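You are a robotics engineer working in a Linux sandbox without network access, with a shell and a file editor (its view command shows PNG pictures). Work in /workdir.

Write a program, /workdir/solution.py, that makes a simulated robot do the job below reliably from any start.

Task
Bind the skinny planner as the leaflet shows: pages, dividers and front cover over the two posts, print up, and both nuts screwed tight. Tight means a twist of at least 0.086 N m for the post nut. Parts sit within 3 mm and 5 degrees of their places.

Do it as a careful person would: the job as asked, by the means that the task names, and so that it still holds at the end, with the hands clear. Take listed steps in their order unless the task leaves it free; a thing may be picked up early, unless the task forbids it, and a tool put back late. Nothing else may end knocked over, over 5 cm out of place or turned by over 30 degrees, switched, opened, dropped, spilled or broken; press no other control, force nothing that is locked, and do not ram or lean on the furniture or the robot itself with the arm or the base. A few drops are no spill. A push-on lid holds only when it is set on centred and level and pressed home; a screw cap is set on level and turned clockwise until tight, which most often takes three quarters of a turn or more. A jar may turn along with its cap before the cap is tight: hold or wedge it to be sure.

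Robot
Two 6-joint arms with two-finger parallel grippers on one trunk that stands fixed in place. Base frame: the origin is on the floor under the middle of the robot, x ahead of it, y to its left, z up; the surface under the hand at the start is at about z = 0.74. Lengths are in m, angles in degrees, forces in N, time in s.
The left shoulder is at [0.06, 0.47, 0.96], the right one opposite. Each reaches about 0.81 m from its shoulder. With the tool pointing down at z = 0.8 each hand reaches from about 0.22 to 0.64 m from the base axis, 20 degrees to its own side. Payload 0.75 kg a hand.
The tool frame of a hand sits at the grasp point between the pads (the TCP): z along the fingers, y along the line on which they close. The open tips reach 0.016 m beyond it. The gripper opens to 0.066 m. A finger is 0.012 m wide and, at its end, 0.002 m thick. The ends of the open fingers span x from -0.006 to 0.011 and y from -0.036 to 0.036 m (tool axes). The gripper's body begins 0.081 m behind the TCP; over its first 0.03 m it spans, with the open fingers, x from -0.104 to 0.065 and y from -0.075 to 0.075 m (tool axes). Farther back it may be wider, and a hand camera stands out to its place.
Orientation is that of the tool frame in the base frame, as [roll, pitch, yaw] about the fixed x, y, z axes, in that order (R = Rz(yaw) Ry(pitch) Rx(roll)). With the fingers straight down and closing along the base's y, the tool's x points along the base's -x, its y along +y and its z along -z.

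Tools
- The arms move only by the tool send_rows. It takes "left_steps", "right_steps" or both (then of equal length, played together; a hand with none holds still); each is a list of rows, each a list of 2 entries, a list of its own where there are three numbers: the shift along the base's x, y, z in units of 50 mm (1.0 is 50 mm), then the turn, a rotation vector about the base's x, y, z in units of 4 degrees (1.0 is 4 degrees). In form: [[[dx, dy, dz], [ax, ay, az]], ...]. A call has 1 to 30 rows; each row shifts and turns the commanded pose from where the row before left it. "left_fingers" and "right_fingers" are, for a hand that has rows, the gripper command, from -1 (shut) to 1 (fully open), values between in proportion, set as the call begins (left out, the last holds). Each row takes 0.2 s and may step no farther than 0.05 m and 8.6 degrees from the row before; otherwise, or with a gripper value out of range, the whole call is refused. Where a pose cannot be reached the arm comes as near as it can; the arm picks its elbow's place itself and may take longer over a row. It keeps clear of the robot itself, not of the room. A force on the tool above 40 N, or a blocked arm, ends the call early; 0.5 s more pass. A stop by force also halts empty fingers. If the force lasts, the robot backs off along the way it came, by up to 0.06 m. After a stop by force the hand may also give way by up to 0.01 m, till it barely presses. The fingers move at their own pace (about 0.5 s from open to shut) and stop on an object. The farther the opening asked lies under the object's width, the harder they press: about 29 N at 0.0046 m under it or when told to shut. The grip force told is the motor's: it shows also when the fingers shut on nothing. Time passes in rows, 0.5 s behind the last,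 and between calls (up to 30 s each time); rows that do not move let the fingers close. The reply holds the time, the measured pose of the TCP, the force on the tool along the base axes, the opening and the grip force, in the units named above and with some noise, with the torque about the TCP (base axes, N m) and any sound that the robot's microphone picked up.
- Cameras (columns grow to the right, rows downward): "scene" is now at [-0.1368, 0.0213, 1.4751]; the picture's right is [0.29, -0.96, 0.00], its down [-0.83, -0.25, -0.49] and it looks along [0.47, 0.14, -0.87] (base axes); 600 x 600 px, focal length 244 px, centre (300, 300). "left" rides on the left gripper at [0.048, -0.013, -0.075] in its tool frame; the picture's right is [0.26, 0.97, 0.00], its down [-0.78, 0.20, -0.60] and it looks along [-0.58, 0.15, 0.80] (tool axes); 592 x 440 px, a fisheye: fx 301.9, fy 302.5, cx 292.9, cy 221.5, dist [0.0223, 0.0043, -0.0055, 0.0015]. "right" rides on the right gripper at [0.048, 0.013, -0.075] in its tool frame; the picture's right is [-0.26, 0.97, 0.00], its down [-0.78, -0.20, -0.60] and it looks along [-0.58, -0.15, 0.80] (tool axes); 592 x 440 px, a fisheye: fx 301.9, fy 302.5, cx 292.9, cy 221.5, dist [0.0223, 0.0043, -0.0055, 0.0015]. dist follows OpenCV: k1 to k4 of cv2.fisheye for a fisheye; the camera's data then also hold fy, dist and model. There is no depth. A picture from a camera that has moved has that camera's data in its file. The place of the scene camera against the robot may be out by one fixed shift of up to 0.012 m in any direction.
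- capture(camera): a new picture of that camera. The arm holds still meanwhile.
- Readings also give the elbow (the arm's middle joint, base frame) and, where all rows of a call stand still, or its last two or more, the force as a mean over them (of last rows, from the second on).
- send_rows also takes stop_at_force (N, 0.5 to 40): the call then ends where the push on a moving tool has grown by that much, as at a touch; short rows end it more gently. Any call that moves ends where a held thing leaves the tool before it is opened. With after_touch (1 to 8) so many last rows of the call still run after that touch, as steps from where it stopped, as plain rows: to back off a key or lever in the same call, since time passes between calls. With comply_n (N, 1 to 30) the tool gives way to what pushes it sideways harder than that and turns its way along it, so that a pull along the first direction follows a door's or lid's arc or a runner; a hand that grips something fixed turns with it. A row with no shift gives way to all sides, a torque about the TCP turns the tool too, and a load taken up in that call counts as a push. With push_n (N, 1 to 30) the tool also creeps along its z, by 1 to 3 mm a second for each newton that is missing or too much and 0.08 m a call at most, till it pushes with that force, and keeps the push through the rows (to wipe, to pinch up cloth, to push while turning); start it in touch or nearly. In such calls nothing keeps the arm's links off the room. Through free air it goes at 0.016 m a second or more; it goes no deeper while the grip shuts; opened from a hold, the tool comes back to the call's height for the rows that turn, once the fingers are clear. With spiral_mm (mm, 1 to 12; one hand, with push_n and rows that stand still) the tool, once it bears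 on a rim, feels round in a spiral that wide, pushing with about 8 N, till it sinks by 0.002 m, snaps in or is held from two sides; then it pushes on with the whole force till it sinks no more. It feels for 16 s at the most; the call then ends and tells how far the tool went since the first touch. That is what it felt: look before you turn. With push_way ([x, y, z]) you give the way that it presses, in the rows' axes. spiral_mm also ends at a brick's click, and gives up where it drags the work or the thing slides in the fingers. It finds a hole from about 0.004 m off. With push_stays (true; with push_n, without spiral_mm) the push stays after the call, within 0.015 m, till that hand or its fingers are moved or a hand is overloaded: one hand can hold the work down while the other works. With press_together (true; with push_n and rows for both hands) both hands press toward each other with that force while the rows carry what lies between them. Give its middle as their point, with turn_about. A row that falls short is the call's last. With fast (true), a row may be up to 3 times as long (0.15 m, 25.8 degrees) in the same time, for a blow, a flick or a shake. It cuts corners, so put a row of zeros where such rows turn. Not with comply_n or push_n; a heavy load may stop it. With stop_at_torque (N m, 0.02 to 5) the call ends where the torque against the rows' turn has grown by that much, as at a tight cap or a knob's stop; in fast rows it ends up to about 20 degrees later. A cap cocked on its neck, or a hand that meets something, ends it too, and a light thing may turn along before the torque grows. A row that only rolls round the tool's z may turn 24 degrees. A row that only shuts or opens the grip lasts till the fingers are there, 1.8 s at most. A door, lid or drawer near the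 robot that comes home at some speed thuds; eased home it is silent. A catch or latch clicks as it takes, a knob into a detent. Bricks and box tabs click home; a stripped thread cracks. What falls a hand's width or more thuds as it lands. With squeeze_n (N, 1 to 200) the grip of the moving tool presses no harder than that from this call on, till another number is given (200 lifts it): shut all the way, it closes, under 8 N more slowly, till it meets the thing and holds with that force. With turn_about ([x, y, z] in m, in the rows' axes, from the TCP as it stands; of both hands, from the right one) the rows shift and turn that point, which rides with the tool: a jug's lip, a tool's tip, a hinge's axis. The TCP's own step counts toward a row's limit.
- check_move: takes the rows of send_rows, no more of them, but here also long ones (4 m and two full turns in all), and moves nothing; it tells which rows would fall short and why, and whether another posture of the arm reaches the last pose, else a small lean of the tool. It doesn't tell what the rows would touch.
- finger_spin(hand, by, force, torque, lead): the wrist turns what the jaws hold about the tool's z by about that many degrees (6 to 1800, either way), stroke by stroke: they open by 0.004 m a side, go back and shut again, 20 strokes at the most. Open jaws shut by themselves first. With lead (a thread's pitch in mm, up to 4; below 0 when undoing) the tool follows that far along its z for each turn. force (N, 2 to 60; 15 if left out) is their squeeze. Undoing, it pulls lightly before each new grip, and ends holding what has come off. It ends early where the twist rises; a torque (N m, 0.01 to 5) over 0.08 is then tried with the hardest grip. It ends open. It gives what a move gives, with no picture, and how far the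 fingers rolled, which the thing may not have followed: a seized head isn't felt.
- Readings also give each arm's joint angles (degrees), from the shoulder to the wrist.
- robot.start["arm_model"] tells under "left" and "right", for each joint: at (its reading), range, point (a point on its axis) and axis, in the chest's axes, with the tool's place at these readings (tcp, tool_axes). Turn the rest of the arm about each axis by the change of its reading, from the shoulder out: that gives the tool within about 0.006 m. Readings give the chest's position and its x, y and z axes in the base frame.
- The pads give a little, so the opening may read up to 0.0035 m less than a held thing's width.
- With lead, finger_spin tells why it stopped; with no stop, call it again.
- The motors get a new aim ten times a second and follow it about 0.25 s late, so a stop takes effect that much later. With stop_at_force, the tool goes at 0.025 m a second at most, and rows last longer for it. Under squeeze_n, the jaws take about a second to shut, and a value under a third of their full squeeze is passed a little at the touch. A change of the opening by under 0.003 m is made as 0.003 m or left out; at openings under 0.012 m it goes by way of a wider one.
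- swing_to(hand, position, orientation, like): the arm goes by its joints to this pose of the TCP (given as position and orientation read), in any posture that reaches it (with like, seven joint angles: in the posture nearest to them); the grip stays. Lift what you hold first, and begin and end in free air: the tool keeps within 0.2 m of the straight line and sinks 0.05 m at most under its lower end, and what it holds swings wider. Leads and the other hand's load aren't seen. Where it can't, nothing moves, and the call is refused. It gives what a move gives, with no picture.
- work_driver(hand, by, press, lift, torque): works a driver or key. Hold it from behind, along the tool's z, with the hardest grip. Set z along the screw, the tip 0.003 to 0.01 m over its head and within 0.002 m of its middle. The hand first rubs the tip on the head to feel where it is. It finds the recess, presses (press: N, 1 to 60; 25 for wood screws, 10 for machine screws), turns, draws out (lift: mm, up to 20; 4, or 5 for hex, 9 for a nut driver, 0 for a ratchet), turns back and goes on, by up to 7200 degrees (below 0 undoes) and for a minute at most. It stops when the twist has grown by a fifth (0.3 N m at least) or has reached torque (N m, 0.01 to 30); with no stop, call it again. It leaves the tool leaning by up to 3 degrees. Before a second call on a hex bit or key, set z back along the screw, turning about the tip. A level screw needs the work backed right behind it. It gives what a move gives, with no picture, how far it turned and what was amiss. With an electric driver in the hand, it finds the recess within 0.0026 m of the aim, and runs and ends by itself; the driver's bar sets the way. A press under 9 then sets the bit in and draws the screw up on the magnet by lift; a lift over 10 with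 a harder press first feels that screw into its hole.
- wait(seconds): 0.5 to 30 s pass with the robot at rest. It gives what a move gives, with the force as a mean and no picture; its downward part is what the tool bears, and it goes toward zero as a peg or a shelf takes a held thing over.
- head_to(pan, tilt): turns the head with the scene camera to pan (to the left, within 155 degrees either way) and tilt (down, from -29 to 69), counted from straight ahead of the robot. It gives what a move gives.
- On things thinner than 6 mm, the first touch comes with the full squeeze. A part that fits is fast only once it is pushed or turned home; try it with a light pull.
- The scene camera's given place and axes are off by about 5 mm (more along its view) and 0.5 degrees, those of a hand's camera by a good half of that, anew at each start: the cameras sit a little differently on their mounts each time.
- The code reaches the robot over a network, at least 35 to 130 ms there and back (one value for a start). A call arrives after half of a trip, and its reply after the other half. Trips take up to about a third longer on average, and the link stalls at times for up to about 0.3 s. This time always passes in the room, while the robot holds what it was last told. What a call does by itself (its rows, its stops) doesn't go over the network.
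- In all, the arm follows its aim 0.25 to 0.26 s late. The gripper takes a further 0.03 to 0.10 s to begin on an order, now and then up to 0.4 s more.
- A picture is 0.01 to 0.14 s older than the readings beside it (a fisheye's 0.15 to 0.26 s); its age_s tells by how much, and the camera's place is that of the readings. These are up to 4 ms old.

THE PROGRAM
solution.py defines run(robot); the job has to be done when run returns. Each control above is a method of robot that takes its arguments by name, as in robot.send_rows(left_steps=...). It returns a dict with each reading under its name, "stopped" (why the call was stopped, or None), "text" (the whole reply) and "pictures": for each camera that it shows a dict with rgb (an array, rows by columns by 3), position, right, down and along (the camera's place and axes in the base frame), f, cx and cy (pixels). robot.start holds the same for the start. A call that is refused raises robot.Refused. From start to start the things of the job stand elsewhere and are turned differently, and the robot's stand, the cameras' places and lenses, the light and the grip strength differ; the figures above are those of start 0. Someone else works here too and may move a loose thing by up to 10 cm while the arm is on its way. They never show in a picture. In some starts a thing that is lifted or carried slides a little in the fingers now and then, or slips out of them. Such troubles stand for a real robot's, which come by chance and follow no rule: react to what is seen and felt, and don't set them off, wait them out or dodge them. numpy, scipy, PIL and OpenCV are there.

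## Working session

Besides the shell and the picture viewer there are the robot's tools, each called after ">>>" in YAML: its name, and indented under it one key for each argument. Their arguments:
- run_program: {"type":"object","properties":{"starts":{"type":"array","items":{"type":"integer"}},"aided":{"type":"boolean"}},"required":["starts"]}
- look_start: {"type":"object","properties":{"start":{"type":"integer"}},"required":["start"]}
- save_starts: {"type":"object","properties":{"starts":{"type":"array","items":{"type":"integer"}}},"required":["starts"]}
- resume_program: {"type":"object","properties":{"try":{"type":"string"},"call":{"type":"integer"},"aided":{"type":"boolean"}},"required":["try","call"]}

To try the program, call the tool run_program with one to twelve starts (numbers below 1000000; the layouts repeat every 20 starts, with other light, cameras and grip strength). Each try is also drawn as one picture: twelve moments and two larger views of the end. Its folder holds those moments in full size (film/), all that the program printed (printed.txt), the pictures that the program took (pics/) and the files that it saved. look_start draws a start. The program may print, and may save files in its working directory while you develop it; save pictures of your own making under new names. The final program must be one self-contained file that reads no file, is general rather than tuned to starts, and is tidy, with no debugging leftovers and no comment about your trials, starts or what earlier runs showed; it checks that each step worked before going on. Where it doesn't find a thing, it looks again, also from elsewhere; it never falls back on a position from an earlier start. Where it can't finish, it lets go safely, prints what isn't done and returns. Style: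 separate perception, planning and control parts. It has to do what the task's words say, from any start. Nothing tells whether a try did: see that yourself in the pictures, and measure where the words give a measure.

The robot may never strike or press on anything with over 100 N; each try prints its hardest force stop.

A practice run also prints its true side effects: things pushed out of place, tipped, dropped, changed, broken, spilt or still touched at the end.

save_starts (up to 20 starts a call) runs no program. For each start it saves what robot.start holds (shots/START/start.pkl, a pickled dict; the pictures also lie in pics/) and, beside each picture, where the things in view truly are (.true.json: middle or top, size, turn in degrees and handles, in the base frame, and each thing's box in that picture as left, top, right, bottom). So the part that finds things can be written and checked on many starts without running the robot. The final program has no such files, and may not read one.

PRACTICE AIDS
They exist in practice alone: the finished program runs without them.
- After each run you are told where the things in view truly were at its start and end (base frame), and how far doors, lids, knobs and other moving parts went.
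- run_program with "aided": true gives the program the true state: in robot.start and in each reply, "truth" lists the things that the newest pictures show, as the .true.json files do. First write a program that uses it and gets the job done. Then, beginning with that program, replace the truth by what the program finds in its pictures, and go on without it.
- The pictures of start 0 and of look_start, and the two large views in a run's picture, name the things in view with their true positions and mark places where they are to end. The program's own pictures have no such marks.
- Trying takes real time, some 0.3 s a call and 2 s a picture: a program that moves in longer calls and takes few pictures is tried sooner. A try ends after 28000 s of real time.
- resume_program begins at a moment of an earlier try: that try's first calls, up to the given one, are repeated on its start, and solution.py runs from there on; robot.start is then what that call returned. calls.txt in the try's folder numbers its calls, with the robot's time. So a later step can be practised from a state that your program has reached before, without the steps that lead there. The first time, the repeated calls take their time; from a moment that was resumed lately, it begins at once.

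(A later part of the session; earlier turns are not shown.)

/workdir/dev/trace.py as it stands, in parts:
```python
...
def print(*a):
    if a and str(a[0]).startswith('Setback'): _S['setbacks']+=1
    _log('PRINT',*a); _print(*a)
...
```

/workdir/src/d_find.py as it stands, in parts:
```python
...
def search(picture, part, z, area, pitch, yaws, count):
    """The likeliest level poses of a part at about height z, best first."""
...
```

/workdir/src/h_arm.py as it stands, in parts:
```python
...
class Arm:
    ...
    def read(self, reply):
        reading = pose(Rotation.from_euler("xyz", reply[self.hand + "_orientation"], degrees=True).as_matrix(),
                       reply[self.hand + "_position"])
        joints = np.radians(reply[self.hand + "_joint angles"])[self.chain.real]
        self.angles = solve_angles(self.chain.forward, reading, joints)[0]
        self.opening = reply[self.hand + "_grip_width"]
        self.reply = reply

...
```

View /workdir/m.png

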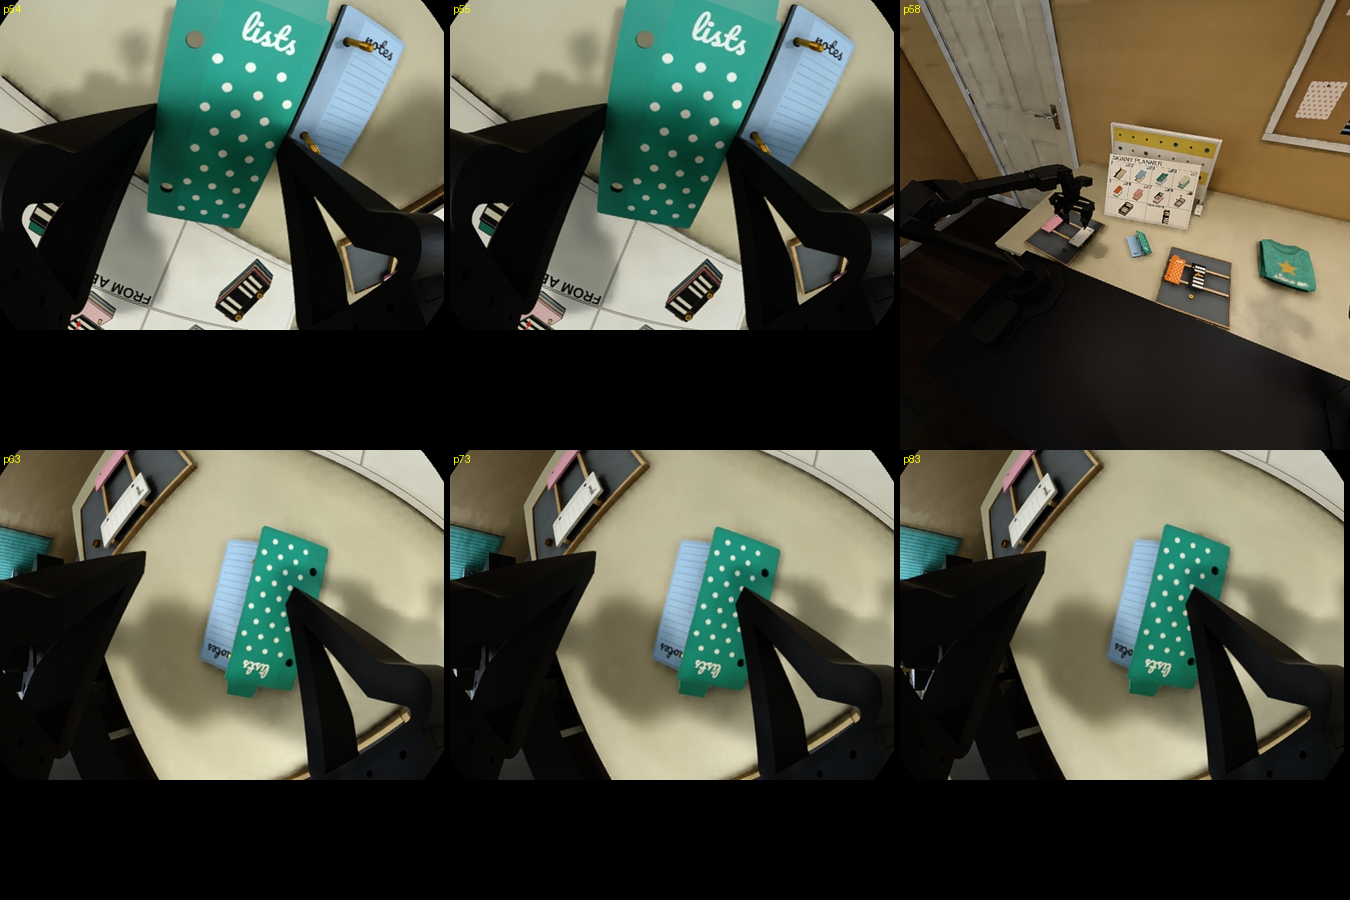

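```bash
cd /workdir && cat src/a_*.py | sed -n 1,200p
```

```text
"""Binds the skinny planner: six sheets over the two posts of the back cover, then two nuts.

Lengths are in metres and angles in radians unless a name or comment says otherwise.
A pose is a 4 x 4 matrix. A sheet's frame lies in the middle of its printed face, with x
towards its heading, y towards its holes and z out of the print.
"""
from dataclasses import dataclass, field, replace
from functools import cached_property
from itertools import product

import cv2
import numpy as np
from scipy.optimize import linprog
from scipy.spatial.transform import Rotation

MM = 1e-3
DEG = np.pi / 180


# ======================================================================================
# Geometry
# ======================================================================================

def pose(rotation=np.eye(3), position=(0, 0, 0)):
    matrix = np.eye(4)
    matrix[:3, :3] = rotation
    matrix[:3, 3] = position
    return matrix


def turn(vector):
    return Rotation.from_rotvec(vector).as_matrix()


def shift(x=0.0, y=0.0, z=0.0):
    return pose(position=(x, y, z))


def flat_pose(x, y, z, yaw):
    return pose(turn([0, 0, yaw]), (x, y, z))


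def tipped(about_x=0.0, about_y=0.0):
    return pose(turn([about_x, about_y, 0]))


ENDS = (np.eye(4), flat_pose(0, 0, 0, np.pi))


def at_height(matrix, z):
    return shift(z=z - matrix[2, 3]) @ matrix


def inverse(matrix):
    return pose(matrix[:3, :3].T, -matrix[:3, :3].T @ matrix[:3, 3])


def carry(matrix, points):
    return np.asarray(points) @ matrix[:3, :3].T + matrix[:3, 3]


def nudge(vector):
    """The pose for a small shift and turn, given as six numbers."""
    return pose(turn(vector[3:6]), vector[:3])


def as_vector(matrix):
    return np.r_[matrix[:3, 3], Rotation.from_matrix(matrix[:3, :3]).as_rotvec()]


def difference(to, start):
    """Shift and turn from one pose to another, in the axes that both are given in."""
    return as_vector(pose(to[:3, :3] @ start[:3, :3].T, to[:3, 3] - start[:3, 3]))


def nearest_rotation(matrix):
    u, _, vt = np.linalg.svd(matrix)
    return u @ vt


def yaw_of(matrix):
    return np.arctan2(matrix[1, 0], matrix[0, 0])


def tilt_of(matrix):
    return np.arccos(np.clip(matrix[2, 2], -1, 1))


def levelled(matrix, z=None):
    return flat_pose(matrix[0, 3], matrix[1, 3], matrix[2, 3] if z is None else z, yaw_of(matrix))


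def is_near(one, other, distance, angle=np.pi):
    step = difference(one, other)
    return np.linalg.norm(step[:3]) < distance and np.linalg.norm(step[3:]) <= angle


def apart(one, other):
    """The distance between two poses as seen from above."""
    return np.linalg.norm((one - other)[:2, 3])


def wrapped(angle):
    return (angle + np.pi) % (2 * np.pi) - np.pi


def unit(vectors):
    return vectors / np.maximum(np.linalg.norm(vectors, axis=-1, keepdims=True), 1e-12)


def jacobian(function, at, steps):
    value = function(at)
    columns = [(function(at + step) - value) / size for step, size in zip(np.diag(steps), steps)]
    return value, np.array(columns).T
```

```bash
cd /workdir && cat > dev/drops.py <<'EOF'
"""drops.py PREFIX... : slides seen in look_with_load and drops, per run"""
import sys,re,os
runs=sorted(r for r in os.listdir('/workdir/runs') if r[:3] in sys.argv[1:] and os.path.exists('/workdir/runs/%s/trace.txt'%r))
for run in runs:
    L=open('/workdir/runs/%s/trace.txt'%run).read().split('\n'); out=[]; g=None; npick=0
    for i,l in enumerate(L):
        b=' '.join(l.split()[3:])
        m=re.search(r'gripT<(\S+) (\S+) (\S+)\|(\S+) (\S+) (\S+)>',b)
        if b.startswith('= pick') and m: g=list(map(float,m.groups())); name=b.split()[2]; npick+=1
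        elif b.startswith('= look_with_load') and m and g:
            h=list(map(float,m.groups()))
            if abs(h[2]-g[2])>2.5 or abs(h[4]-g[4])>5 or abs(h[0]-g[0])>4: out.append('%s:slide(x%+.0f z%.0f>%.0f p%+.0f)'%(name,h[0]-g[0],g[2],h[2],h[4]-g[4]))
            g=h
        if 'PRINT Setback' in b and ('left the tool' in b or "in the fingers as" in b):
            T=None
            for k in L[i:i+25]:
                if 'TRUE' in k:
                    mm=re.search({'post':'postnut'}.get(name,name[:4])+r'\w*\(([^)]*)\)',k) if name!='nut' else re.search(r'postnut\(([^)]*)\)',k)
                    if mm: T=mm.group(1); break
            out.append('%s:DROP(%s)'%(name,T))
    print(run,npick,' '.join(out))
EOF
python dev/drops.py 018 019 020 021 022 023 | cut -c1-330
```

```text
018_start200 13 teal:slide(x+0 z7>12 p-2) teal:slide(x-0 z8>12 p+0) week:slide(x+1 z5>9 p-1) week:DROP(367,254,752|69,t20) front:slide(x-1 z12>8 p-1)
018_start202 11 orange:slide(x+0 z5>1 p+0)
018_start203 12 front:slide(x-1 z9>6 p+0) nut:DROP(316,116,772|-24,t0) nut:DROP(297,90,772|-55,t0) nut:DROP(334,89,772|-57,t0) nut:DROP(316,96,772|-59,t0) nut:DROP(None)
018_start205 10 nut:DROP(407,180,772|1,t0)
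018_start207 8 nut:DROP(395,200,772|11,t0) nut:DROP(393,294,772|84,t0) nut:DROP(387,184,772|23,t0) nut:DROP(391,182,772|19,t0)
018_start209 10 teal:slide(x+0 z9>12 p-0) front:slide(x+0 z7>14 p-3) nut:DROP(401,311,772|55,t0) nut:DROP(339,305,772|39,t0)
018_start210 11 front:slide(x-1 z8>11 p-2) nut:DROP(285,-2,772|-47,t0) nut:DROP(297,-21,772|-36,t0) nut:DROP(306,24,772|187,t0)
018_start214 25 
018_start217 11 nut:DROP(372,71,772|265,t0) nut:DROP(361,58,772|176,t0) nut:DROP(367,76,772|119,t0) nut:DROP(392,86,772|80,t0) nut:DROP(None)
018_start219 13 front:slide(x+0 z12>8 p+1) nut:DROP(350,128,772|-83,t0)
019_start6 1 
019_start7 1 
019_start8 1 
019_start9 1 
020_start6 1 nut:slide(x-2 z8>14 p+0)
020_start7 1 
020_start8 1 
020_start9 1 
021_start301 9 
021_start304 9 
021_start311 14 week:slide(x+0 z7>11 p-0) orange:DROP(339,47,748|102,t6) month:DROP(325,188,771|185,t21) front:slide(x-0 z8>11 p-1)
021_start312 9 front:slide(x+3 z10>13 p-4)
021_start313 9 note:slide(x-2 z5>9 p-6) week:slide(x+0 z5>9 p-2) orange:slide(x-1 z8>11 p-3) month:slide(x+1 z7>14 p-2)
021_start315 6 note:slide(x+0 z7>12 p-1) note:DROP(373,209,745|-4,t0) teal:slide(x-1 z6>12 p-7) teal:slide(x+1 z7>14 p-2)
021_start316 8 front:slide(x-0 z4>9 p-1)
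021_start318 6 
021_start6 8 
021_start8 9 front:slide(x-0 z7>4 p+1)
022_start200 11 week:DROP(411,271,742|63,t0) week:DROP(416,267,742|61,t0) orange:slide(x-0 z6>3 p-0) orange:slide(x-1 z6>10 p-5) front:slide(x+0 z7>10 p+0)
022_start202 9 teal:slide(x+1 z9>6 p+0)
022_start203 11 
022_start205 10 
022_start210 15 week:DROP(380,312,756|-18,t18) front:DROP(289,-17,748|52,t7) nut:DROP(322,1,745|190,t0)
022_start214 9 
022_start217 13 
022_start219 10 
022_start301 10 
022_start318 9 nut:DROP(236,-35,751|-3,t0)
022_start7 8 
022_start9 9 
023_start200 9 teal:slide(x-0 z8>12 p-4) teal:slide(x-1 z8>14 p-0)
023_start210 13 note:slide(x-0 z5>9 p-4) orange:DROP(284,135,741|261,t0) front:DROP(363,154,765|261,t0)
023_start214 11 
023_start219 11 
023_start401 3 note:slide(x-1 z8>12 p-2) teal:slide(x-1 z7>14 p+0) teal:DROP(456,211,759|217,t40)
023_start404 11 note:slide(x+1 z7>10 p-1) front:slide(x+0 z9>15 p-1)
023_start406 9 teal:slide(x-3 z6>14 p-8)
023_start408 9 
023_start411 11 
023_start412 11 teal:slide(x+0 z5>8 p-2) month:slide(x-1 z5>9 p-2) front:slide(x-0 z12>8 p+0)
023_start413 11 
023_start417 13 front:slide(x+0 z10>6 p+0) nut:slide(x-0 z8>12 p+0)
```

```bash
cd /workdir && wc -l src/*; cat src/b_*.py
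```

```text
  116 src/a_head.py
  180 src/b_edges.py
  128 src/c_fit.py
  107 src/d_find.py
  251 src/e_sight.py
  172 src/f_model.py
  284 src/g_plan.py
  212 src/h_arm.py
  150 src/i_find.py
  464 src/j_task.py
 2064 total
# ======================================================================================
# The parts and the gripper
# ======================================================================================

# An edge is a row of numbers: a point on it, its direction, the way out of the area that it
# bounds, whether that area is the brighter (1) or the darker side (-1), and the wall under it.
POINT, ALONG, OUTWARD, POLARITY, WALL = slice(0, 3), slice(3, 6), slice(6, 9), 9, 10


def line_edges(start, end, outward, polarity=0, wall=0.0, trim=1.5, pitch=1.5):
    """Edges along a line that is given in millimetres."""
    start, end = np.array(start, float), np.array(end, float)
    length = np.linalg.norm(end - start)
    along = (end - start) / length
    places = np.linspace(trim, length - trim, max(2, int((length - 2 * trim) / pitch) + 1))
    return np.array([[*(start + along * s) * MM, *along, *outward, polarity, wall] for s in places])


def outline_edges(corners, **options):
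    """Edges round a flat polygon whose corners (millimetres) run counter-clockwise."""
    corners = np.c_[corners, np.zeros(len(corners))]
    return np.vstack([line_edges(a, b, np.cross(unit(b - a), [0, 0, 1]), **options)
                      for a, b in zip(corners, np.roll(corners, -1, 0))
                      if np.linalg.norm(b - a) > 4])


def circle_edges(x, y, radius, polarity=0, count=16, wall=0.0):
    """Edges round a flat circle that is given in millimetres."""
    return np.array([[(x + radius * np.cos(a)) * MM, (y + radius * np.sin(a)) * MM, 0,
                      -np.sin(a), np.cos(a), 0, np.cos(a), np.sin(a), 0, polarity, wall]
                     for a in (np.arange(count) + 0.5) * 2 * np.pi / count])


def box(x0, x1, y0, y1):
    return [(x0, y0), (x1, y0), (x1, y1), (x0, y1)]


TABLE_Z, TRAY_FLOOR_Z, TRAY_RIM_Z, RAIL_Z, POST_TOP_Z = 0.740, 0.746, 0.750, 0.758, 0.775
POSTS = np.array([[-36.0, 18.4, 0], [36.0, 18.4, 0]]) * MM
HOLE_RADIUS = 3.2 * MM
SHEET = box(-58.5, 58.5, -28, 28)

BLACK, CREAM, WHITE = (22, 21, 23), (205, 188, 152), (215, 200, 178)
TRAY_COLOUR, TABLE_COLOUR = (64, 64, 63), (184, 164, 126)


@dataclass(eq=False)
class Part:
    """A part as seen from above: coloured patches to search for and edges to measure by."""
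    name: str
    thickness: float
    patches: list
    edges: np.ndarray
    length: float = 117 * MM
    width: float = 56 * MM

    @property
    def colour(self):
        return self.patches[0][1]

    @property
    def is_plain(self):
        return self.colour != BLACK

    @cached_property
    def footprint(self):
        """A grid of points over the sheet and its tab."""
        outlines = [np.float32(patch) for patch, _ in self.patches]
        grid = [(x, y) for x in np.arange(-58.5, 70, 3) for y in np.linspace(-28, 28, 19)]
        inside = [p for p in grid if any(cv2.pointPolygonTest(o, p, False) >= 0 for o in outlines)]
        return np.c_[inside, np.zeros(len(inside))] * MM

    def underside(self, place):
        """The corners of the part's lower face."""
        corners = box(-self.length / 2, self.length / 2, -self.width / 2, self.width / 2)
        return carry(place, np.c_[corners, [-self.thickness] * 4])


def rim_edges(thickness, polarity=0, pitch=2.0):
    return outline_edges(SHEET, polarity=polarity, wall=thickness, trim=4, pitch=pitch)


def hole_edges(count):
    return np.vstack([circle_edges(x, y, HOLE_RADIUS / MM, -1, count) for x, y, _ in POSTS / MM])


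def page_block(name, colour):
    """A plain block. Its ends and its holes count for as much as its long sides."""
    sides, ends = rim_edges(5 * MM, pitch=4), rim_edges(5 * MM, pitch=1.7)
    edges = [sides[sides[:, ALONG][:, 1] == 0], ends[ends[:, ALONG][:, 0] == 0], hole_edges(24)]
    return Part(name, 5 * MM, [(SHEET, colour)], np.vstack(edges))


def divider(name, colour, tab_y):
    tab = [(58.5, tab_y - 12), (69.5, tab_y - 10), (69.5, tab_y + 10), (58.5, tab_y + 12)]
    rim = rim_edges(3 * MM)
    rim = rim[(rim[:, 0] < 58 * MM) | (np.abs(rim[:, 1] - tab_y * MM) > 14 * MM)]
    dots = [circle_edges(-48.73 + 19.9 * (column + row % 2 / 2), 8.75 - 6.31 * row, 1.95, 1, 6)
            for row in range(6) for column in range(5 - row % 2)]
    return Part(name, 3 * MM, [(SHEET, colour), (tab, colour)], np.vstack([rim, hole_edges(16), *dots]))


def printed_cover(name, patches, colour):
    edges = [rim_edges(3 * MM, polarity=-1)] + [outline_edges(p, polarity=1) for p in patches]
    return Part(name, 3 * MM, [(SHEET, BLACK)] + [(p, colour) for p in patches], np.vstack(edges))


STRIPES = [(-47.07, -38.3), (-30.05, -21.27), (-12.89, -5.58), (22.31, 30.05), (38.3, 47.07)]
BACK_COVER = printed_cover("back cover", [box(-55.9, 55.9, -26.25, 12.25)], CREAM)
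LEAFLET_ORDER = [
    page_block("note pages", (145, 168, 186)),
    divider("teal divider", (40, 140, 112), -13),
    page_block("week pages", WHITE),
    divider("orange divider", (215, 112, 34), 13),
    page_block("month pages", (212, 140, 146)),
    printed_cover("front cover", [box(*stripe, -26.25, 12.15) for stripe in STRIPES], WHITE),
]

NUT = Part("nut", 10 * MM, [], circle_edges(0, 0, 7.3, count=60, wall=10 * MM), 14.6 * MM, 14.6 * MM)
NUT_BORE = circle_edges(0, 0, 2.75, polarity=-1)
NUT_FACE = np.vstack([circle_edges(0, 0, 7.2, count=40), circle_edges(0, 0, 2.75, -1, 20)])
NUT_SEAT_Z = 0.777
THREAD_ANGLE, THREAD_LENGTH = 6 * 360 * DEG, 4.2 * MM

# A tray's frame is turned like the sheets in its slots. Its floor, rims and rails are boxes,
# given by their middle, length and width in millimetres and by the height of their top.
TRAY_EDGES = outline_edges(box(-136, 136, -126, 126), polarity=-1, trim=5, pitch=5)
TRAY_SLOTS = [shift(15 * MM, y * MM) for y in (-86, 0, 86)]
TRAY_BOXES = ([(0, 0, 280, 260, TRAY_FLOOR_Z)]
              + [(x, 0, 4, 260, TRAY_RIM_Z) for x in (-138, 138)]
              + [(0, y, 280, 4, TRAY_RIM_Z) for y in (-128, 128)]
              + [(x, 0, 9, 234, RAIL_Z) for x in (-25, 55)])


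def post_edges(post, eye):
    """The outline of a post's chamfered top as seen from `eye`, in a frame level with that top."""
    radius, top_radius, chamfer = 2.55, 1.6, 1.8
    away = (post - eye)[:2] / eye[2]
    bearing = np.arctan2(away[1], away[0])
    edges = []
    for angle in bearing + np.linspace(-80, 80, 13) * DEG:
        out = np.array([np.cos(angle), np.sin(angle), 0])
        shoulder_shows = radius - chamfer * (away @ out[:2]) > top_radius
        point = out * radius - [0, 0, chamfer] if shoulder_shows else out * top_radius
        edges.append([*(post + point * MM), -out[1], out[0], 0, *out, 0, 0])
    for angle in bearing + np.array([-90, 90]) * DEG:
        out = np.array([np.cos(angle), np.sin(angle), 0])
        edges += [[*(post + (out * radius - [0, 0, depth]) * MM), 0, 0, 1, *out, 0, 0]
                  for depth in np.linspace(chamfer, 7, 6)]
    return np.array(edges)


DOWN = pose(np.diag([-1.0, 1.0, -1.0]))
TIP_DEPTH = 16 * MM
FULL_OPENING = 66 * MM
HAND_BODY = np.c_[box(-104, 65, -75, 75), [-81] * 4] * MM
# The outline of a finger's end, in millimetres in the tool frame, from its pad outwards.
FINGER_INNER = [(-15.75, 3.87, -24), (-1.57, 0, 16), (7.6, 0, 16)]
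FINGER_OUTER = [(8.2, 2.19, 16), (12.3, 10.54, -4)]


def finger_corners(opening, side):
    return (np.array(FINGER_INNER + FINGER_OUTER) + [0, opening / MM / 2, 0]) * [1, side, 1]


def finger_ends(opening):
    """The corners of both fingers' ends, in the tool frame."""
    return np.vstack([finger_corners(opening, side)[1:4] for side in (1, -1)]) * MM


def finger_edges(opening):
    edges = []
    for side in (1, -1):
        up_inside, far, near, outside, up_outside = finger_corners(opening, side)
        edges += [line_edges(far, near, (0, -side, 0), -1, trim=1, pitch=0.7),
                  line_edges(far, up_inside, (-1, 0, 0), -1, trim=3),
                  line_edges(outside, up_outside, (1, 0, 0), -1, trim=2, pitch=1)]
    return np.vstack(edges)
```

```bash
cd /workdir && python dev/mont.py 018_start217 3 0.75 172 178 189 196 && cp m.png m1.png; grep -h "postnut([^)]*t[4-9][0-9]\|postnut([^)]*t1[0-9][0-9]" runs/0*/trace.txt | grep -o "postnut([^)]*t[0-9][0-9][0-9]*)" | head -30; grep -l "postnut([^)]*t[4-9][0-9]\|postnut([^)]*t1[0-9][0-9]" runs/0*/trace.txt
```

```text
postnut(336,489,753|91,t90)
postnut(323,-127,753|150,t90)
postnut(323,-127,753|150,t90)
postnut(323,-127,754|150,t90)
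postnut(323,-130,754|150,t90)
postnut(323,-130,754|150,t90)
postnut(323,-130,754|150,t90)
postnut(323,-130,754|150,t90)
postnut(323,-130,754|150,t90)
postnut(323,-130,754|150,t90)
postnut(323,-130,754|150,t90)
postnut(323,-130,754|150,t90)
postnut(323,-130,754|150,t90)
postnut(323,-130,754|150,t90)
postnut(323,-130,754|150,t90)
postnut(323,-130,754|150,t90)
postnut(323,-130,754|150,t90)
postnut(323,-130,754|150,t90)
postnut(323,-130,754|150,t90)
postnut(323,-130,754|150,t90)
postnut(323,-130,754|150,t90)
postnut(323,-130,754|150,t90)
postnut(323,-130,754|150,t90)
postnut(323,-130,754|150,t90)
postnut(323,-130,754|150,t90)
postnut(323,-130,754|150,t90)
postnut(323,-130,754|150,t90)
postnut(323,-130,754|150,t90)
postnut(323,-130,754|150,t90)
postnut(323,-130,754|150,t90)
runs/018_start205/trace.txt
runs/018_start217/trace.txt
```

View /workdir/m1.png

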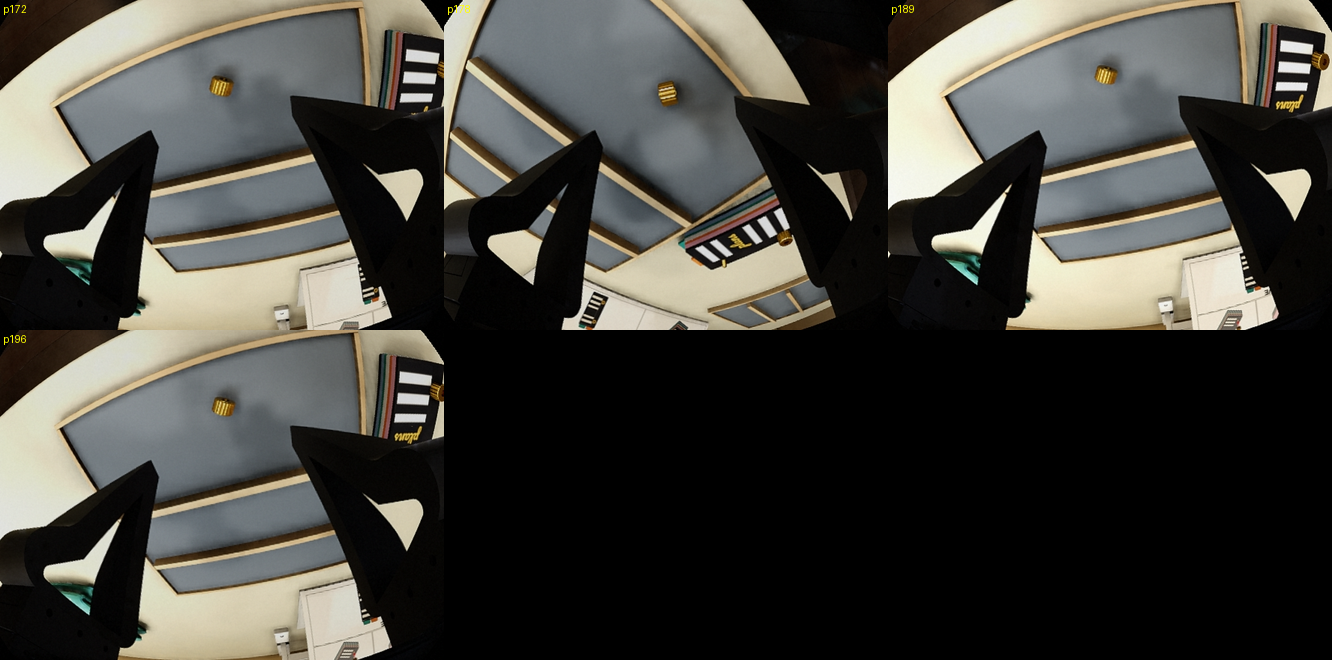

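```bash
cd /workdir && cat src/c_fit.py src/d_find.py src/e_sight.py
```

```text
# ======================================================================================
# Perception
# ======================================================================================

class Picture:
    """An image with its lens and the camera's pose."""

    def __init__(self, data, gains=1.0):
        self.image = cv2.GaussianBlur(np.float32(np.asarray(data["rgb"]) * gains), (0, 0), 0.5)
        self.ceiling = 255 * gains
        self.focal = np.array([data["f"], data.get("fy", data["f"])])
        self.centre = np.array([data["cx"], data["cy"]])
        self.fisheye = np.array(data["dist"]) if data.get("model") == "fisheye" else None
        axes = np.array([data["right"], data["down"], data["along"]]).T
        self.pose = pose(nearest_rotation(axes), data["position"])
        self.free = np.ones(self.image.shape[:2], np.uint8)

    def project(self, points):
        """The pixels of points that are given in the camera's own frame."""
        if self.fisheye is None:
            return points[..., :2] / np.maximum(points[..., 2:], 1e-6) * self.focal + self.centre
        radius = np.maximum(np.hypot(points[..., 0], points[..., 1]), 1e-12)
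        angle = np.arctan2(radius, points[..., 2])
        bent = angle * np.polyval(np.r_[self.fisheye[::-1], 1], angle ** 2)
        return points[..., :2] * (bent / radius)[..., None] * self.focal + self.centre

    def sample(self, pixels, method=cv2.INTER_CUBIC):
        pixels = np.clip(pixels, -50, 2000).astype(np.float32)
        return cv2.remap(self.image, pixels[..., 0], pixels[..., 1], method)

    def shows(self, pixels):
        """Which of these pixels lie in the picture and aren't hidden by the hand."""
        column, row = np.moveaxis(np.round(np.clip(pixels, -50, 2000)).astype(int), -1, 0)
        rows, columns = self.free.shape
        inside = (column > 2) & (row > 2) & (column < columns - 3) & (row < rows - 3)
        return inside & (self.free[row.clip(0, rows - 1), column.clip(0, columns - 1)] > 0)

    def pixels_of(self, points):
        return self.project(carry(inverse(self.pose), points))

    def hide(self, polygon):
        polygons = [np.round(polygon).astype(np.int32)]
        cv2.fillPoly(self.free, polygons, 0)
        cv2.polylines(self.free, polygons, True, 0, 7)


@dataclass
class Fit:
    """Where a set of edges lies, and which share of them the picture bears out."""
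    place: np.ndarray
    in_camera: np.ndarray
    support: float
    information: np.ndarray


def edge_points(edges, in_camera):
    """The edges' points as the camera sees them: a wall that faces it ends at its foot."""
    points = edges[:, POINT].copy()
    eye = inverse(in_camera)[:3, 3]
    points[:, 2] -= edges[:, WALL] * (((eye - points) * edges[:, OUTWARD]).sum(1) > 0)
    return points


def seek_edges(picture, points, edges, in_camera, reach):
    """Looks across each edge, within `reach` pixels, for the nearest clear step in colour."""
    def direction(vectors):
        return unit(picture.project(carry(in_camera, points + 0.1 * MM * vectors)) - pixels)

    pixels = picture.project(carry(in_camera, points))
    along = direction(edges[:, ALONG])
    across = along[:, ::-1] * [1, -1]
    across *= np.sign((direction(edges[:, OUTWARD]) * across).sum(1))[:, None]
    offsets = np.arange(-reach - 1.5, reach + 1.51, 0.25)
    line = pixels[:, None] + across[:, None] * offsets[None, :, None]
    profile = sum(picture.sample(line + side * along[:, None]) for side in (-0.8, 0, 0.8)) / 3
    fall = profile[:, :-8] - profile[:, 8:]
    offsets = offsets[4:-4]
    polarity = np.sign(fall.sum(2))
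    strength = np.linalg.norm(fall, axis=2) * (polarity * edges[:, POLARITY, None] >= 0)
    rows = np.arange(len(edges))
    best = (strength * np.exp(-0.5 * (offsets / (0.8 * reach)) ** 2)).argmax(1)
    for _ in range(4):
        best = best.clip(2, len(offsets) - 3)
        best += np.stack([strength[rows, best + k] for k in (-1, 0, 1)]).argmax(0) - 1
    best = best.clip(2, len(offsets) - 3)
    before, peak, after = (strength[rows, best + k] for k in (-2, 0, 2))
    fraction = np.clip(0.5 * (before - after) / np.minimum(before - 2 * peak + after, -1e-6), -1, 1)
    found = pixels + across * (offsets[best] + 0.5 * fraction)[:, None]
    visible = picture.shows(pixels)
    clear = visible & (peak > 10) & (peak >= before) & (peak >= after)
    return found, across, polarity[rows, best], clear, visible


def fit_edges(picture, edges, place, spread, reaches):
    """Moves `place` (by about `spread` at most) till the edges lie on those in the picture.

    A seventh unknown is how far bright areas bloom into dark ones.
    """
    guess = inverse(picture.pose) @ place
    prior = np.diag(np.r_[spread, 0.3] ** -2.0)
    state = np.zeros(7)
    for reach in reaches:
        in_camera = guess @ nudge(state)
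        points = edge_points(edges, in_camera)
        found, across, polarity, clear, visible = seek_edges(picture, points, edges, in_camera, reach)
        if clear.sum() < 8:
            return Fit(place, guess, 0.0, np.zeros((6, 6)))

        def misses(x):
            pixels = picture.project(carry(guess @ nudge(x), points[clear]))
            return ((pixels - found[clear]) * across[clear]).sum(1) + x[6] * polarity[clear]

        miss, slope = jacobian(misses, state, [1e-5] * 3 + [1e-4] * 3 + [1e-3])
        step = np.zeros(7)
        for scale in reach / np.array([1, 2, 3, 5, 6]):
            weight = 0.25 / scale ** 2 / (1 + ((miss + slope @ step) / scale) ** 2) ** 2
            normal = (slope.T * weight) @ slope
            step = -np.linalg.solve(normal + prior, (slope.T * weight) @ miss + prior @ state)
        state = state + step
    support = (np.abs(miss + slope @ step) < 0.7).sum() / max(visible.sum(), len(edges) / 2)
    return Fit(place @ nudge(state), guess @ nudge(state), support, normal[:6, :6])


def best_fit(picture, edges, places, spread, reaches):
    fits = [fit_edges(picture, edges, place, spread, reaches) for place in places]
    return max(fits, key=lambda fit: fit.support)


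def hide_fingers(picture, mount, opening):
    """Marks the two wedges of a hand camera's picture that its fingers fill."""
    for side in (1, -1):
        wedge = picture.project(carry(inverse(mount), finger_corners(opening, side) * MM))
        wedge[0] += 900 * unit(wedge[0] - wedge[1])
        wedge[-1] += 900 * unit(wedge[-1] - wedge[-2])
        picture.hide(wedge)


def hide_part(picture, part, place):
    """Marks what a part in the hand covers."""
    corners = part.underside(place)
    corners = np.vstack([corners, corners + part.thickness * place[:3, 2]])
    shares = np.linspace(0, 1, 8)[:, None, None]
    points = (corners + shares * (np.roll(corners, 1, 0) - corners)).reshape(-1, 3)
    picture.hide(cv2.convexHull(picture.pixels_of(points).astype(np.float32))[:, 0])


def fit_mount(picture, tool, opening):
    """The camera's pose in the tool frame, from where the fingers' ends appear; or None."""
    for sideways, along in (((0, -2, 2), (0,)), ((0, -3, 3, -6, 6, -9, 9), (0, -5, 5))):
        starts = [tool @ shift(x * MM, y * MM, z * MM) for x, y, z in product(sideways, sideways, along)]
        fit = best_fit(picture, finger_edges(opening), starts, [3 * MM] * 3 + [1e-4] * 3, (9, 6, 4, 2))
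        if fit.support > 0.8:
            break
    return inverse(fit.in_camera) if fit.support > 0.7 else None


def contrast_features(image):
    """Brightness and two hues as logarithms, so that exposure and colour cast only add to them."""
    red, green, blue = np.moveaxis(np.log(np.maximum(np.asarray(image, np.float32), 0) + 25), -1, 0)
    return np.stack([(red + green + blue) / 3, 2 * (red - green), 2 * (blue - green)], -1)


def appearance(image, part):
    """What a part is searched by. Round a plain sheet, all colours that are far from its own count alike."""
    if not part.is_plain:
        return contrast_features(image)
    way = (contrast_features(image) - contrast_features(part.colour)) * np.float32([0.5, 1, 1])
    far = np.linalg.norm(way, axis=-1, keepdims=True)
    return np.concatenate([way / (0.3 + far), far ** 2 / (0.04 + far ** 2)], -1)


def top_view(picture, z, area, pitch):
    """The picture laid on a level plane; rows run along the base's x, columns along its y."""
    x0, x1, y0, y1 = area
    x, y = np.meshgrid(np.arange(x0, x1, pitch), np.arange(y0, y1, pitch), indexing="ij")
    pixels = picture.pixels_of(np.stack([x, y, np.full_like(x, z)], -1))
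    return picture.sample(pixels, cv2.INTER_LINEAR), picture.shows(pixels)


def drawn(part, yaw, pitch, ground, margin=10 * MM):
    """The part on a plain ground as a top view would show it, and the area that counts."""
    fine = 3
    reach = max(np.linalg.norm(patch, axis=1).max() for patch, _ in part.patches) * MM + margin
    half = int(reach / pitch) + 1
    size = (2 * half + 1) * fine
    image = np.full((size, size, 3), ground, np.float32)
    area = np.zeros((size, size), np.float32)
    for patch, colour in part.patches:
        corners = np.array(patch) * MM @ turn([0, 0, yaw])[:2, :2].T / pitch * fine + (size - 1) / 2
        polygon = [np.round(corners[:, ::-1]).astype(np.int32)]
        cv2.fillPoly(image, polygon, colour)
        cv2.fillPoly(area, polygon, 1)
        cv2.polylines(area, polygon, True, 1, int(2 * margin / pitch * fine))
    image, area = (cv2.resize(a, None, fx=1 / fine, fy=1 / fine, interpolation=cv2.INTER_AREA)
                   for a in (image, area))
    return appearance(cv2.GaussianBlur(image, (0, 0), 0.8), part), area


def peaks(scores, area, pitch, spacing, count):
    """The highest points of a top view's scores, as (row, column, x, y), best first."""
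    scores = scores.astype(np.float32)
    for _ in range(count):
        row, column = np.unravel_index(scores.argmax(), scores.shape)
        yield row, column, area[0] + row * pitch, area[2] + column * pitch
        cv2.circle(scores, (int(column), int(row)), int(spacing / pitch), -9, -1)


def under(values, kernel):
    return cv2.filter2D(values, -1, kernel, borderType=cv2.BORDER_CONSTANT)


def search(picture, part, z, area, pitch, yaws, count):
    """The likeliest level poses of a part at about height z, best first."""
    image, shown = top_view(picture, z, area, pitch)
    shown = shown.astype(np.float32)
    view = appearance(cv2.GaussianBlur(image, (0, 0), 0.6), part) * shown[..., None]
    energy, channels = (view ** 2).sum(2), range(view.shape[2])
    best, best_yaw = np.full(shown.shape, -1.0), np.zeros(shown.shape)
    for yaw in yaws:
        drawings = [drawn(part, yaw, pitch, ground) for ground in (TRAY_COLOUR, TABLE_COLOUR)]
        weight = drawings[0][1]
        seen = under(shown, weight) + 1e-3
        means = np.stack([under(view[..., k], weight) / seen for k in channels], -1)
        spread = np.maximum(under(energy, weight) - seen * (means ** 2).sum(2), 0)
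        for drawing, _ in drawings:
            drawing = drawing - np.average(drawing.reshape(weight.size, -1), 0, weight.ravel())
            kernel = drawing * weight[..., None]
            overlap = sum(under(view[..., k], kernel[..., k]) - means[..., k] * under(shown, kernel[..., k])
                          for k in channels)
            own = (kernel * drawing).sum()
            likeness = overlap / np.sqrt(own * (spread + 0.1 * own))
            best_yaw[likeness > best] = yaw
            best = np.maximum(best, likeness)
    return [flat_pose(x, y, z, best_yaw[row, column])
            for row, column, x, y in peaks(best, area, pitch, part.width / 2, count)]
WORK_AREA = (0.12, 0.62, -0.45, 0.85)
SHEET_SPREAD = [5 * MM] * 3 + [2 * DEG] * 3
SHEET_REACHES = (12, 8, 5, 3, 2, 2)
SURE, PLAUSIBLE = 0.8, 0.55


def area_round(place, reach):
    x, y = place[:2, 3]
    return x - reach, x + reach, y - reach, y + reach


def seen_at_height(picture, place, z):
    """The pose slid along its line of sight to the height z."""
    sight = (place - picture.pose)[:3, 3]
    return shift(*sight * (z - place[2, 3]) / sight[2]) @ place


def white_balance(picture):
    """The gains for red, green and blue that give the table its own hue in a view from afar."""
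    image, shown = top_view(picture, TABLE_Z, WORK_AREA, 5 * MM)
    colours, table = image[shown], np.array(TABLE_COLOUR, float)
    for width in (0.5, 0.3, 0.15, 0.1, 0.1):
        distances = np.linalg.norm((contrast_features(colours) - contrast_features(table)) * [0.4, 1, 1], axis=1)
        table = np.average(colours, 0, np.exp(-0.5 * (distances / width) ** 2) + 1e-9)
    gains = TABLE_COLOUR / table
    return np.clip(gains / gains.mean(), 0.75, 1.3)


def colour_misses(picture, colour):
    """How far a seen colour is from each sheet's own, under the exposure and glare that suit it best."""
    exposures, glares = np.array(list(product(np.geomspace(0.4, 2.5, 40), (0, 20, 40)))).T
    own = np.array([sheet.colour for sheet in LEAFLET_ORDER])[:, None]
    shades = contrast_features(np.minimum((own + glares[:, None]) * exposures[:, None], picture.ceiling))
    misses = np.linalg.norm(shades - contrast_features(colour), axis=2)
    return np.hypot(misses, 0.2 * np.log(exposures)).min(1)


def has_colour(picture, part, place):
    """Whether both halves of a plain sheet are about as near its colour as to another sheet's."""
    for side in (-1, 1) if part.is_plain else ():
        grid = [(x, side * y, 0) for x, y in product(range(-52, 53, 4), (10, 16, 22))]
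        pixels = picture.pixels_of(carry(place, np.array([grid]) * MM))
        colours = picture.sample(pixels)[picture.shows(pixels)]
        if len(colours) > 10:
            darker = colours[colours.sum(1) <= np.percentile(colours.sum(1), 70)]
            misses = colour_misses(picture, np.median(darker, 0))
            if misses[LEAFLET_ORDER.index(part)] > 1.3 * misses.min():
                return False
    return True


def both_ends(*places):
    return [place @ end for place, end in product(places, ENDS)]


def sheet_candidates(picture, part, z, area, pitch, count):
    """Likely level poses of a sheet, best first; each may be turned end for end."""
    yaws = np.arange(0, 180 if part.is_plain else 360, 10) * DEG
    places = search(picture, part, z, area, pitch, yaws, 12)
    return [place for place in places if has_colour(picture, part, place)][:count]


def fit_lying(picture, part, place, spread, reaches):
    """Fits a sheet either way round. A poor fit may have caught some of the edges alone, so it's slid about."""
    fit = best_fit(picture, part.edges, both_ends(place), spread, reaches)
    across = [] if part.is_plain else [shift(y=y * MM) for y in (-14, 14, 40)]
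    for slides in (across, [shift(x * MM) for x in range(-27, 28, 9)]):
        if slides and fit.support < SURE:
            slid = best_fit(picture, part.edges, both_ends(*[fit.place @ slide for slide in slides]), spread, reaches)
            fit = max(fit, slid, key=lambda fit: fit.support)
    return fit


def could_lie(part, place):
    """Whether a sheet's lowest corner is somewhere between the table and the posts' ends."""
    return TABLE_Z - 10 * MM < part.underside(place)[:, 2].min() < POST_TOP_Z + 10 * MM


def fit_leaning(picture, part, place, reaches):
    """Fits a sheet that looks as if it lay about there, but may lean and lie higher or lower."""
    leans = [tipped(x * DEG, y * DEG) for x, y in product((-34, -17, 0, 17, 34), (-12, 0, 12))]
    starts = [seen_at_height(picture, place, z) @ lean for lean, z in product(leans, (0.746, 0.758, 0.770, 0.782))]
    for survivors in (6, 1):
        fits = [fit_edges(picture, part.edges, start, [6 * MM] * 3 + [8 * DEG] * 3, reaches) for start in starts]
        fits = sorted(fits, key=lambda fit: (not could_lie(part, fit.place), -fit.support))[:survivors]
        starts = both_ends(*[fit.place @ shift(x * MM) for fit in fits for x in (-8, 0, 8)])
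    return fits[0]


def spot_sheets(picture, part, z, area, enough, may_lean=False):
    """Where a picture taken from afar shows the sheet, likeliest first."""
    spread, reaches = [8 * MM, 8 * MM, 5 * MM, 1 * DEG, 1 * DEG, 5 * DEG], (5, 3, 2, 2)
    candidates = sheet_candidates(picture, part, z, area, 3 * MM, 4)
    fits = [fit_lying(picture, part, place, spread, reaches) for place in candidates]
    if may_lean and all(fit.support < SURE for fit in fits):
        fits += [fit_leaning(picture, part, place, reaches) for place in candidates[:2]]
    places = []
    for fit in sorted(fits, key=lambda fit: -fit.support):
        place = levelled(seen_at_height(picture, fit.place, z))
        if fit.support > enough and all(apart(place, other) > 20 * MM for other in places):
            places.append(place)
    return places


def sight_sheet(picture, part, guess):
    """Measures a sheet that lies near the guess in a close picture, level or leaning; or None."""
    def measured(place):
        return fit_lying(picture, part, place, SHEET_SPREAD, SHEET_REACHES)

    def attempts():
        yield measured(guess)
        candidates = sheet_candidates(picture, part, guess[2, 3], area_round(guess, 0.17), 2.5 * MM, 3)
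        yield from map(measured, candidates)
        leaning = (fit_leaning(picture, part, place, SHEET_REACHES) for place in candidates[:2])
        yield from (fit for fit in leaning if fit.support > SURE)

    fits = []
    for fit in attempts():
        if fit.support > PLAUSIBLE and could_lie(part, fit.place) and has_colour(picture, part, fit.place):
            fits.append(fit)
            if fit.support > SURE:
                break
    return measured(max(fits, key=lambda fit: fit.support).place) if fits else None


def fit_level(picture, edges, places):
    """Fits something that is known to lie level and at the height of the places."""
    spread = [3 * MM, 3 * MM, 0.5 * MM, 0.3 * DEG, 0.3 * DEG, 3 * DEG]
    starts = [shift(x * MM, y * MM) @ place for place in places for x, y in product((0, -2, 2, -4, 4), repeat=2)]
    return best_fit(picture, edges, starts, spread, (4, 3, 2, 2))


def sight_stack(picture, top, known):
    """Measures the top sheet of the planner, which may have been slid since it was known; or None."""
    fit = fit_level(picture, top.edges, [known])
    if fit.support < SURE:
        spread = [6 * MM, 6 * MM, 0.7 * MM, 0.4 * DEG, 0.4 * DEG, 4 * DEG]
        for place in [known, *sheet_candidates(picture, top, known[2, 3], area_round(known, 0.17), 2.5 * MM, 4)]:
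            place = levelled(fit_lying(picture, top, place, spread, SHEET_REACHES).place, known[2, 3])
            moved = fit_level(picture, top.edges, [place])
            is_likely = moved.support > SURE or is_near(place, known, 30 * MM, 20 * DEG)
            is_end_for_end = is_near(place @ ENDS[1], known, 8 * MM, 8 * DEG)
            if is_likely and not is_end_for_end and moved.support > fit.support + 0.1:
                fit = moved
    return fit if fit.support > PLAUSIBLE else None


def sight_round_post(picture, top, known, post):
    """Measures the planner from close by a post, about which it may have swung; or None."""
    edges = top.edges[np.linalg.norm(top.edges[:, POINT] - post, axis=1) < 60 * MM]
    swings = [known @ shift(*post) @ flat_pose(0, 0, 0, yaw * DEG) @ shift(*-post) for yaw in (0, -5, -10, 5, -20)]
    for places in (swings[:1], swings[1:]):
        fit = fit_level(picture, edges, places)
        if fit.support > SURE:
            return fit
    return None


def sight_held(picture, part, guess):
    """Measures a part in the fingers, where it may have slid since it was at the guess; or None."""
    if part is NUT:
        slides = [shift(z=z * MM) for z in (-2, -4, -6)]
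        spread, reaches, enough = [1 * MM, 1 * MM, 0.5 * MM, 1e-3, 1e-3, 1e-4], (6, 4, 3, 2, 2), 0.3
    else:
        leans = [tipped(x * DEG, y * DEG) for x, y in ((0, 0), (0, -7), (0, 7), (-9, 0), (9, 0))]
        slides = [shift(x * MM, 0, z * MM) @ lean for x, z, lean in product((-7, 0, 7), (0, -6), leans)]
        spread, reaches, enough = [3 * MM] * 3 + [3 * DEG] * 3, SHEET_REACHES, PLAUSIBLE
    fit = fit_edges(picture, part.edges, guess, spread, reaches)
    if fit.support < SURE:
        slid = best_fit(picture, part.edges, [guess @ slide for slide in slides], spread, reaches)
        fit = slid if slid.support > fit.support + 0.05 else fit
    return fit if fit.support > enough else None


def sight_posts(picture, top, posts):
    """Measures posts that stand in the holes of the top sheet; the fit is level with their ends."""
    eye = carry(inverse(top), picture.pose[:3, 3])
    edges = np.vstack([post_edges(post, eye) for post in posts])
    starts = [top @ shift(x * MM, y * MM) for x, y in ((0, 0), (0.6, 0), (-0.6, 0), (0, 0.6), (0, -0.6))]
    spread = [1 * MM, 1 * MM, 0.05 * MM, 1e-4, 1e-4, 1 * DEG if len(posts) > 1 else 1e-4]
    return best_fit(picture, edges, starts, spread, (3, 2, 2))


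def ring_candidates(picture, z, area, pitch, feature, bands, sides, count):
    """Level poses of spots where a feature of the colour is greater in one band of radii than in the other.

    Of twelve sides, the given number with the least contrast count. The best spots come first.
    """
    image, shown = top_view(picture, z, area, pitch)
    values = feature(*np.moveaxis(np.maximum(image, 0) + 10, -1, 0))
    x, y = np.meshgrid(*[np.arange(-int(15 * MM / pitch), int(15 * MM / pitch) + 1) * pitch / MM] * 2)
    radius, sector = np.hypot(x, y), np.floor(np.arctan2(y, x) / (30 * DEG)) % 12
    contrasts = []
    for k in range(12):
        ring, beside = ((sector == k) & (low < radius) & (radius < high) for low, high in bands)
        contrasts.append(under(values, (ring / ring.sum() - beside / beside.sum()).astype(np.float32)))
    scores = np.sort(contrasts, 0)[:sides].mean(0) * cv2.erode(shown.astype(np.uint8), (radius < 5).astype(np.uint8))
    return [flat_pose(x, y, z, 0) for row, column, x, y in peaks(scores, area, pitch, 15 * MM, count)
            if scores[row, column] > 0.25]


def brass_spots(picture, z, area, pitch, sides):
    bands = (2.5, 6.5), (10, 15)
    return ring_candidates(picture, z, area, pitch, lambda red, _, blue: np.log(red / blue), bands, sides, 6)


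def spot_nuts(picture, z, area):
    """Where a picture taken from afar shows nuts, likeliest first."""
    return brass_spots(picture, z, area, 1.2 * MM, 2)


def sight_nuts(picture, guess, reach):
    """Measures the upright nuts within `reach` of the guess in a close picture, nearest first.

    A nut that glints has no colour, but it still has its dark bore.
    """
    edges, z, area = np.vstack([NUT.edges, NUT_BORE]), guess[2, 3], area_round(guess, reach + 15 * MM)
    bores = ring_candidates(picture, z, area, 0.6 * MM, lambda red, *_: np.log(red), ((3.5, 6.5), (0.5, 2.2)), 2, 5)
    fits = [best_fit(picture, edges, [seen_at_height(picture, place, z + rise * MM) for rise in (0, -7, 7)],
                     [3 * MM] * 3 + [1e-3, 1e-3, 1e-4], (6, 4, 3, 2, 2))
            for place in bores + brass_spots(picture, z, area, 0.6 * MM, 6)]
    places = []
    for fit in sorted(fits, key=lambda fit: -fit.support):
        if fit.support > PLAUSIBLE and all(apart(fit.place, other) > 10 * MM for other in places):
            places.append(flat_pose(*fit.place[:3, 3], yaw_of(guess)))
    return sorted(places, key=lambda place: apart(place, guess))


def shows_nut(picture, place):
    """Whether the top face of a nut at this place would have the colour or the glint of brass."""
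    pixels = picture.pixels_of(carry(place, [circle_edges(0, 0, 5, count=24)[:, POINT]]))
    red, _, blue = np.maximum(picture.sample(pixels)[picture.shows(pixels)], 0).T
    brass = np.maximum(np.log((red + 10) / (blue + 10)), (red - 130) / 100)
    return len(brass) > 6 and np.percentile(brass, 30) > 0.7


def sight_nut_face(picture, guess):
    """The pose of a nut's top face that is close to the guess; the guess where the picture doesn't tell."""
    starts = [guess @ shift(x * MM, y * MM) for x, y in ((0, 0), (1, 0), (-1, 0), (0, 1), (0, -1))]
    fit = best_fit(picture, NUT_FACE, starts, [1 * MM] * 3 + [1e-4] * 3, (4, 3, 2, 2))
    return seen_at_height(picture, fit.place, guess[2, 3]) if fit.support > 0.5 else guess


def spot_tray(picture, guesses):
    """The pose of a tray that lies near one of the guesses; or None. It's slid about till all sides fit."""
    spread, reaches = [5 * MM, 5 * MM, 1 * MM, 0.3 * DEG, 0.3 * DEG, 3 * DEG], (8, 5, 3, 2)
    fit = best_fit(picture, TRAY_EDGES, [at_height(guess, TRAY_RIM_Z) for guess in guesses], spread, reaches)
    for x, y in ((0, 1), (1, 0), (0, 1)):
        slid = [levelled(fit.place @ shift(x * way, y * way), TRAY_RIM_Z) for way in np.arange(-56, 57, 7) * MM]
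        fit = best_fit(picture, TRAY_EDGES, slid, spread, reaches)
    return levelled(fit.place, TRAY_RIM_Z) if fit.support > 0.7 else None
```

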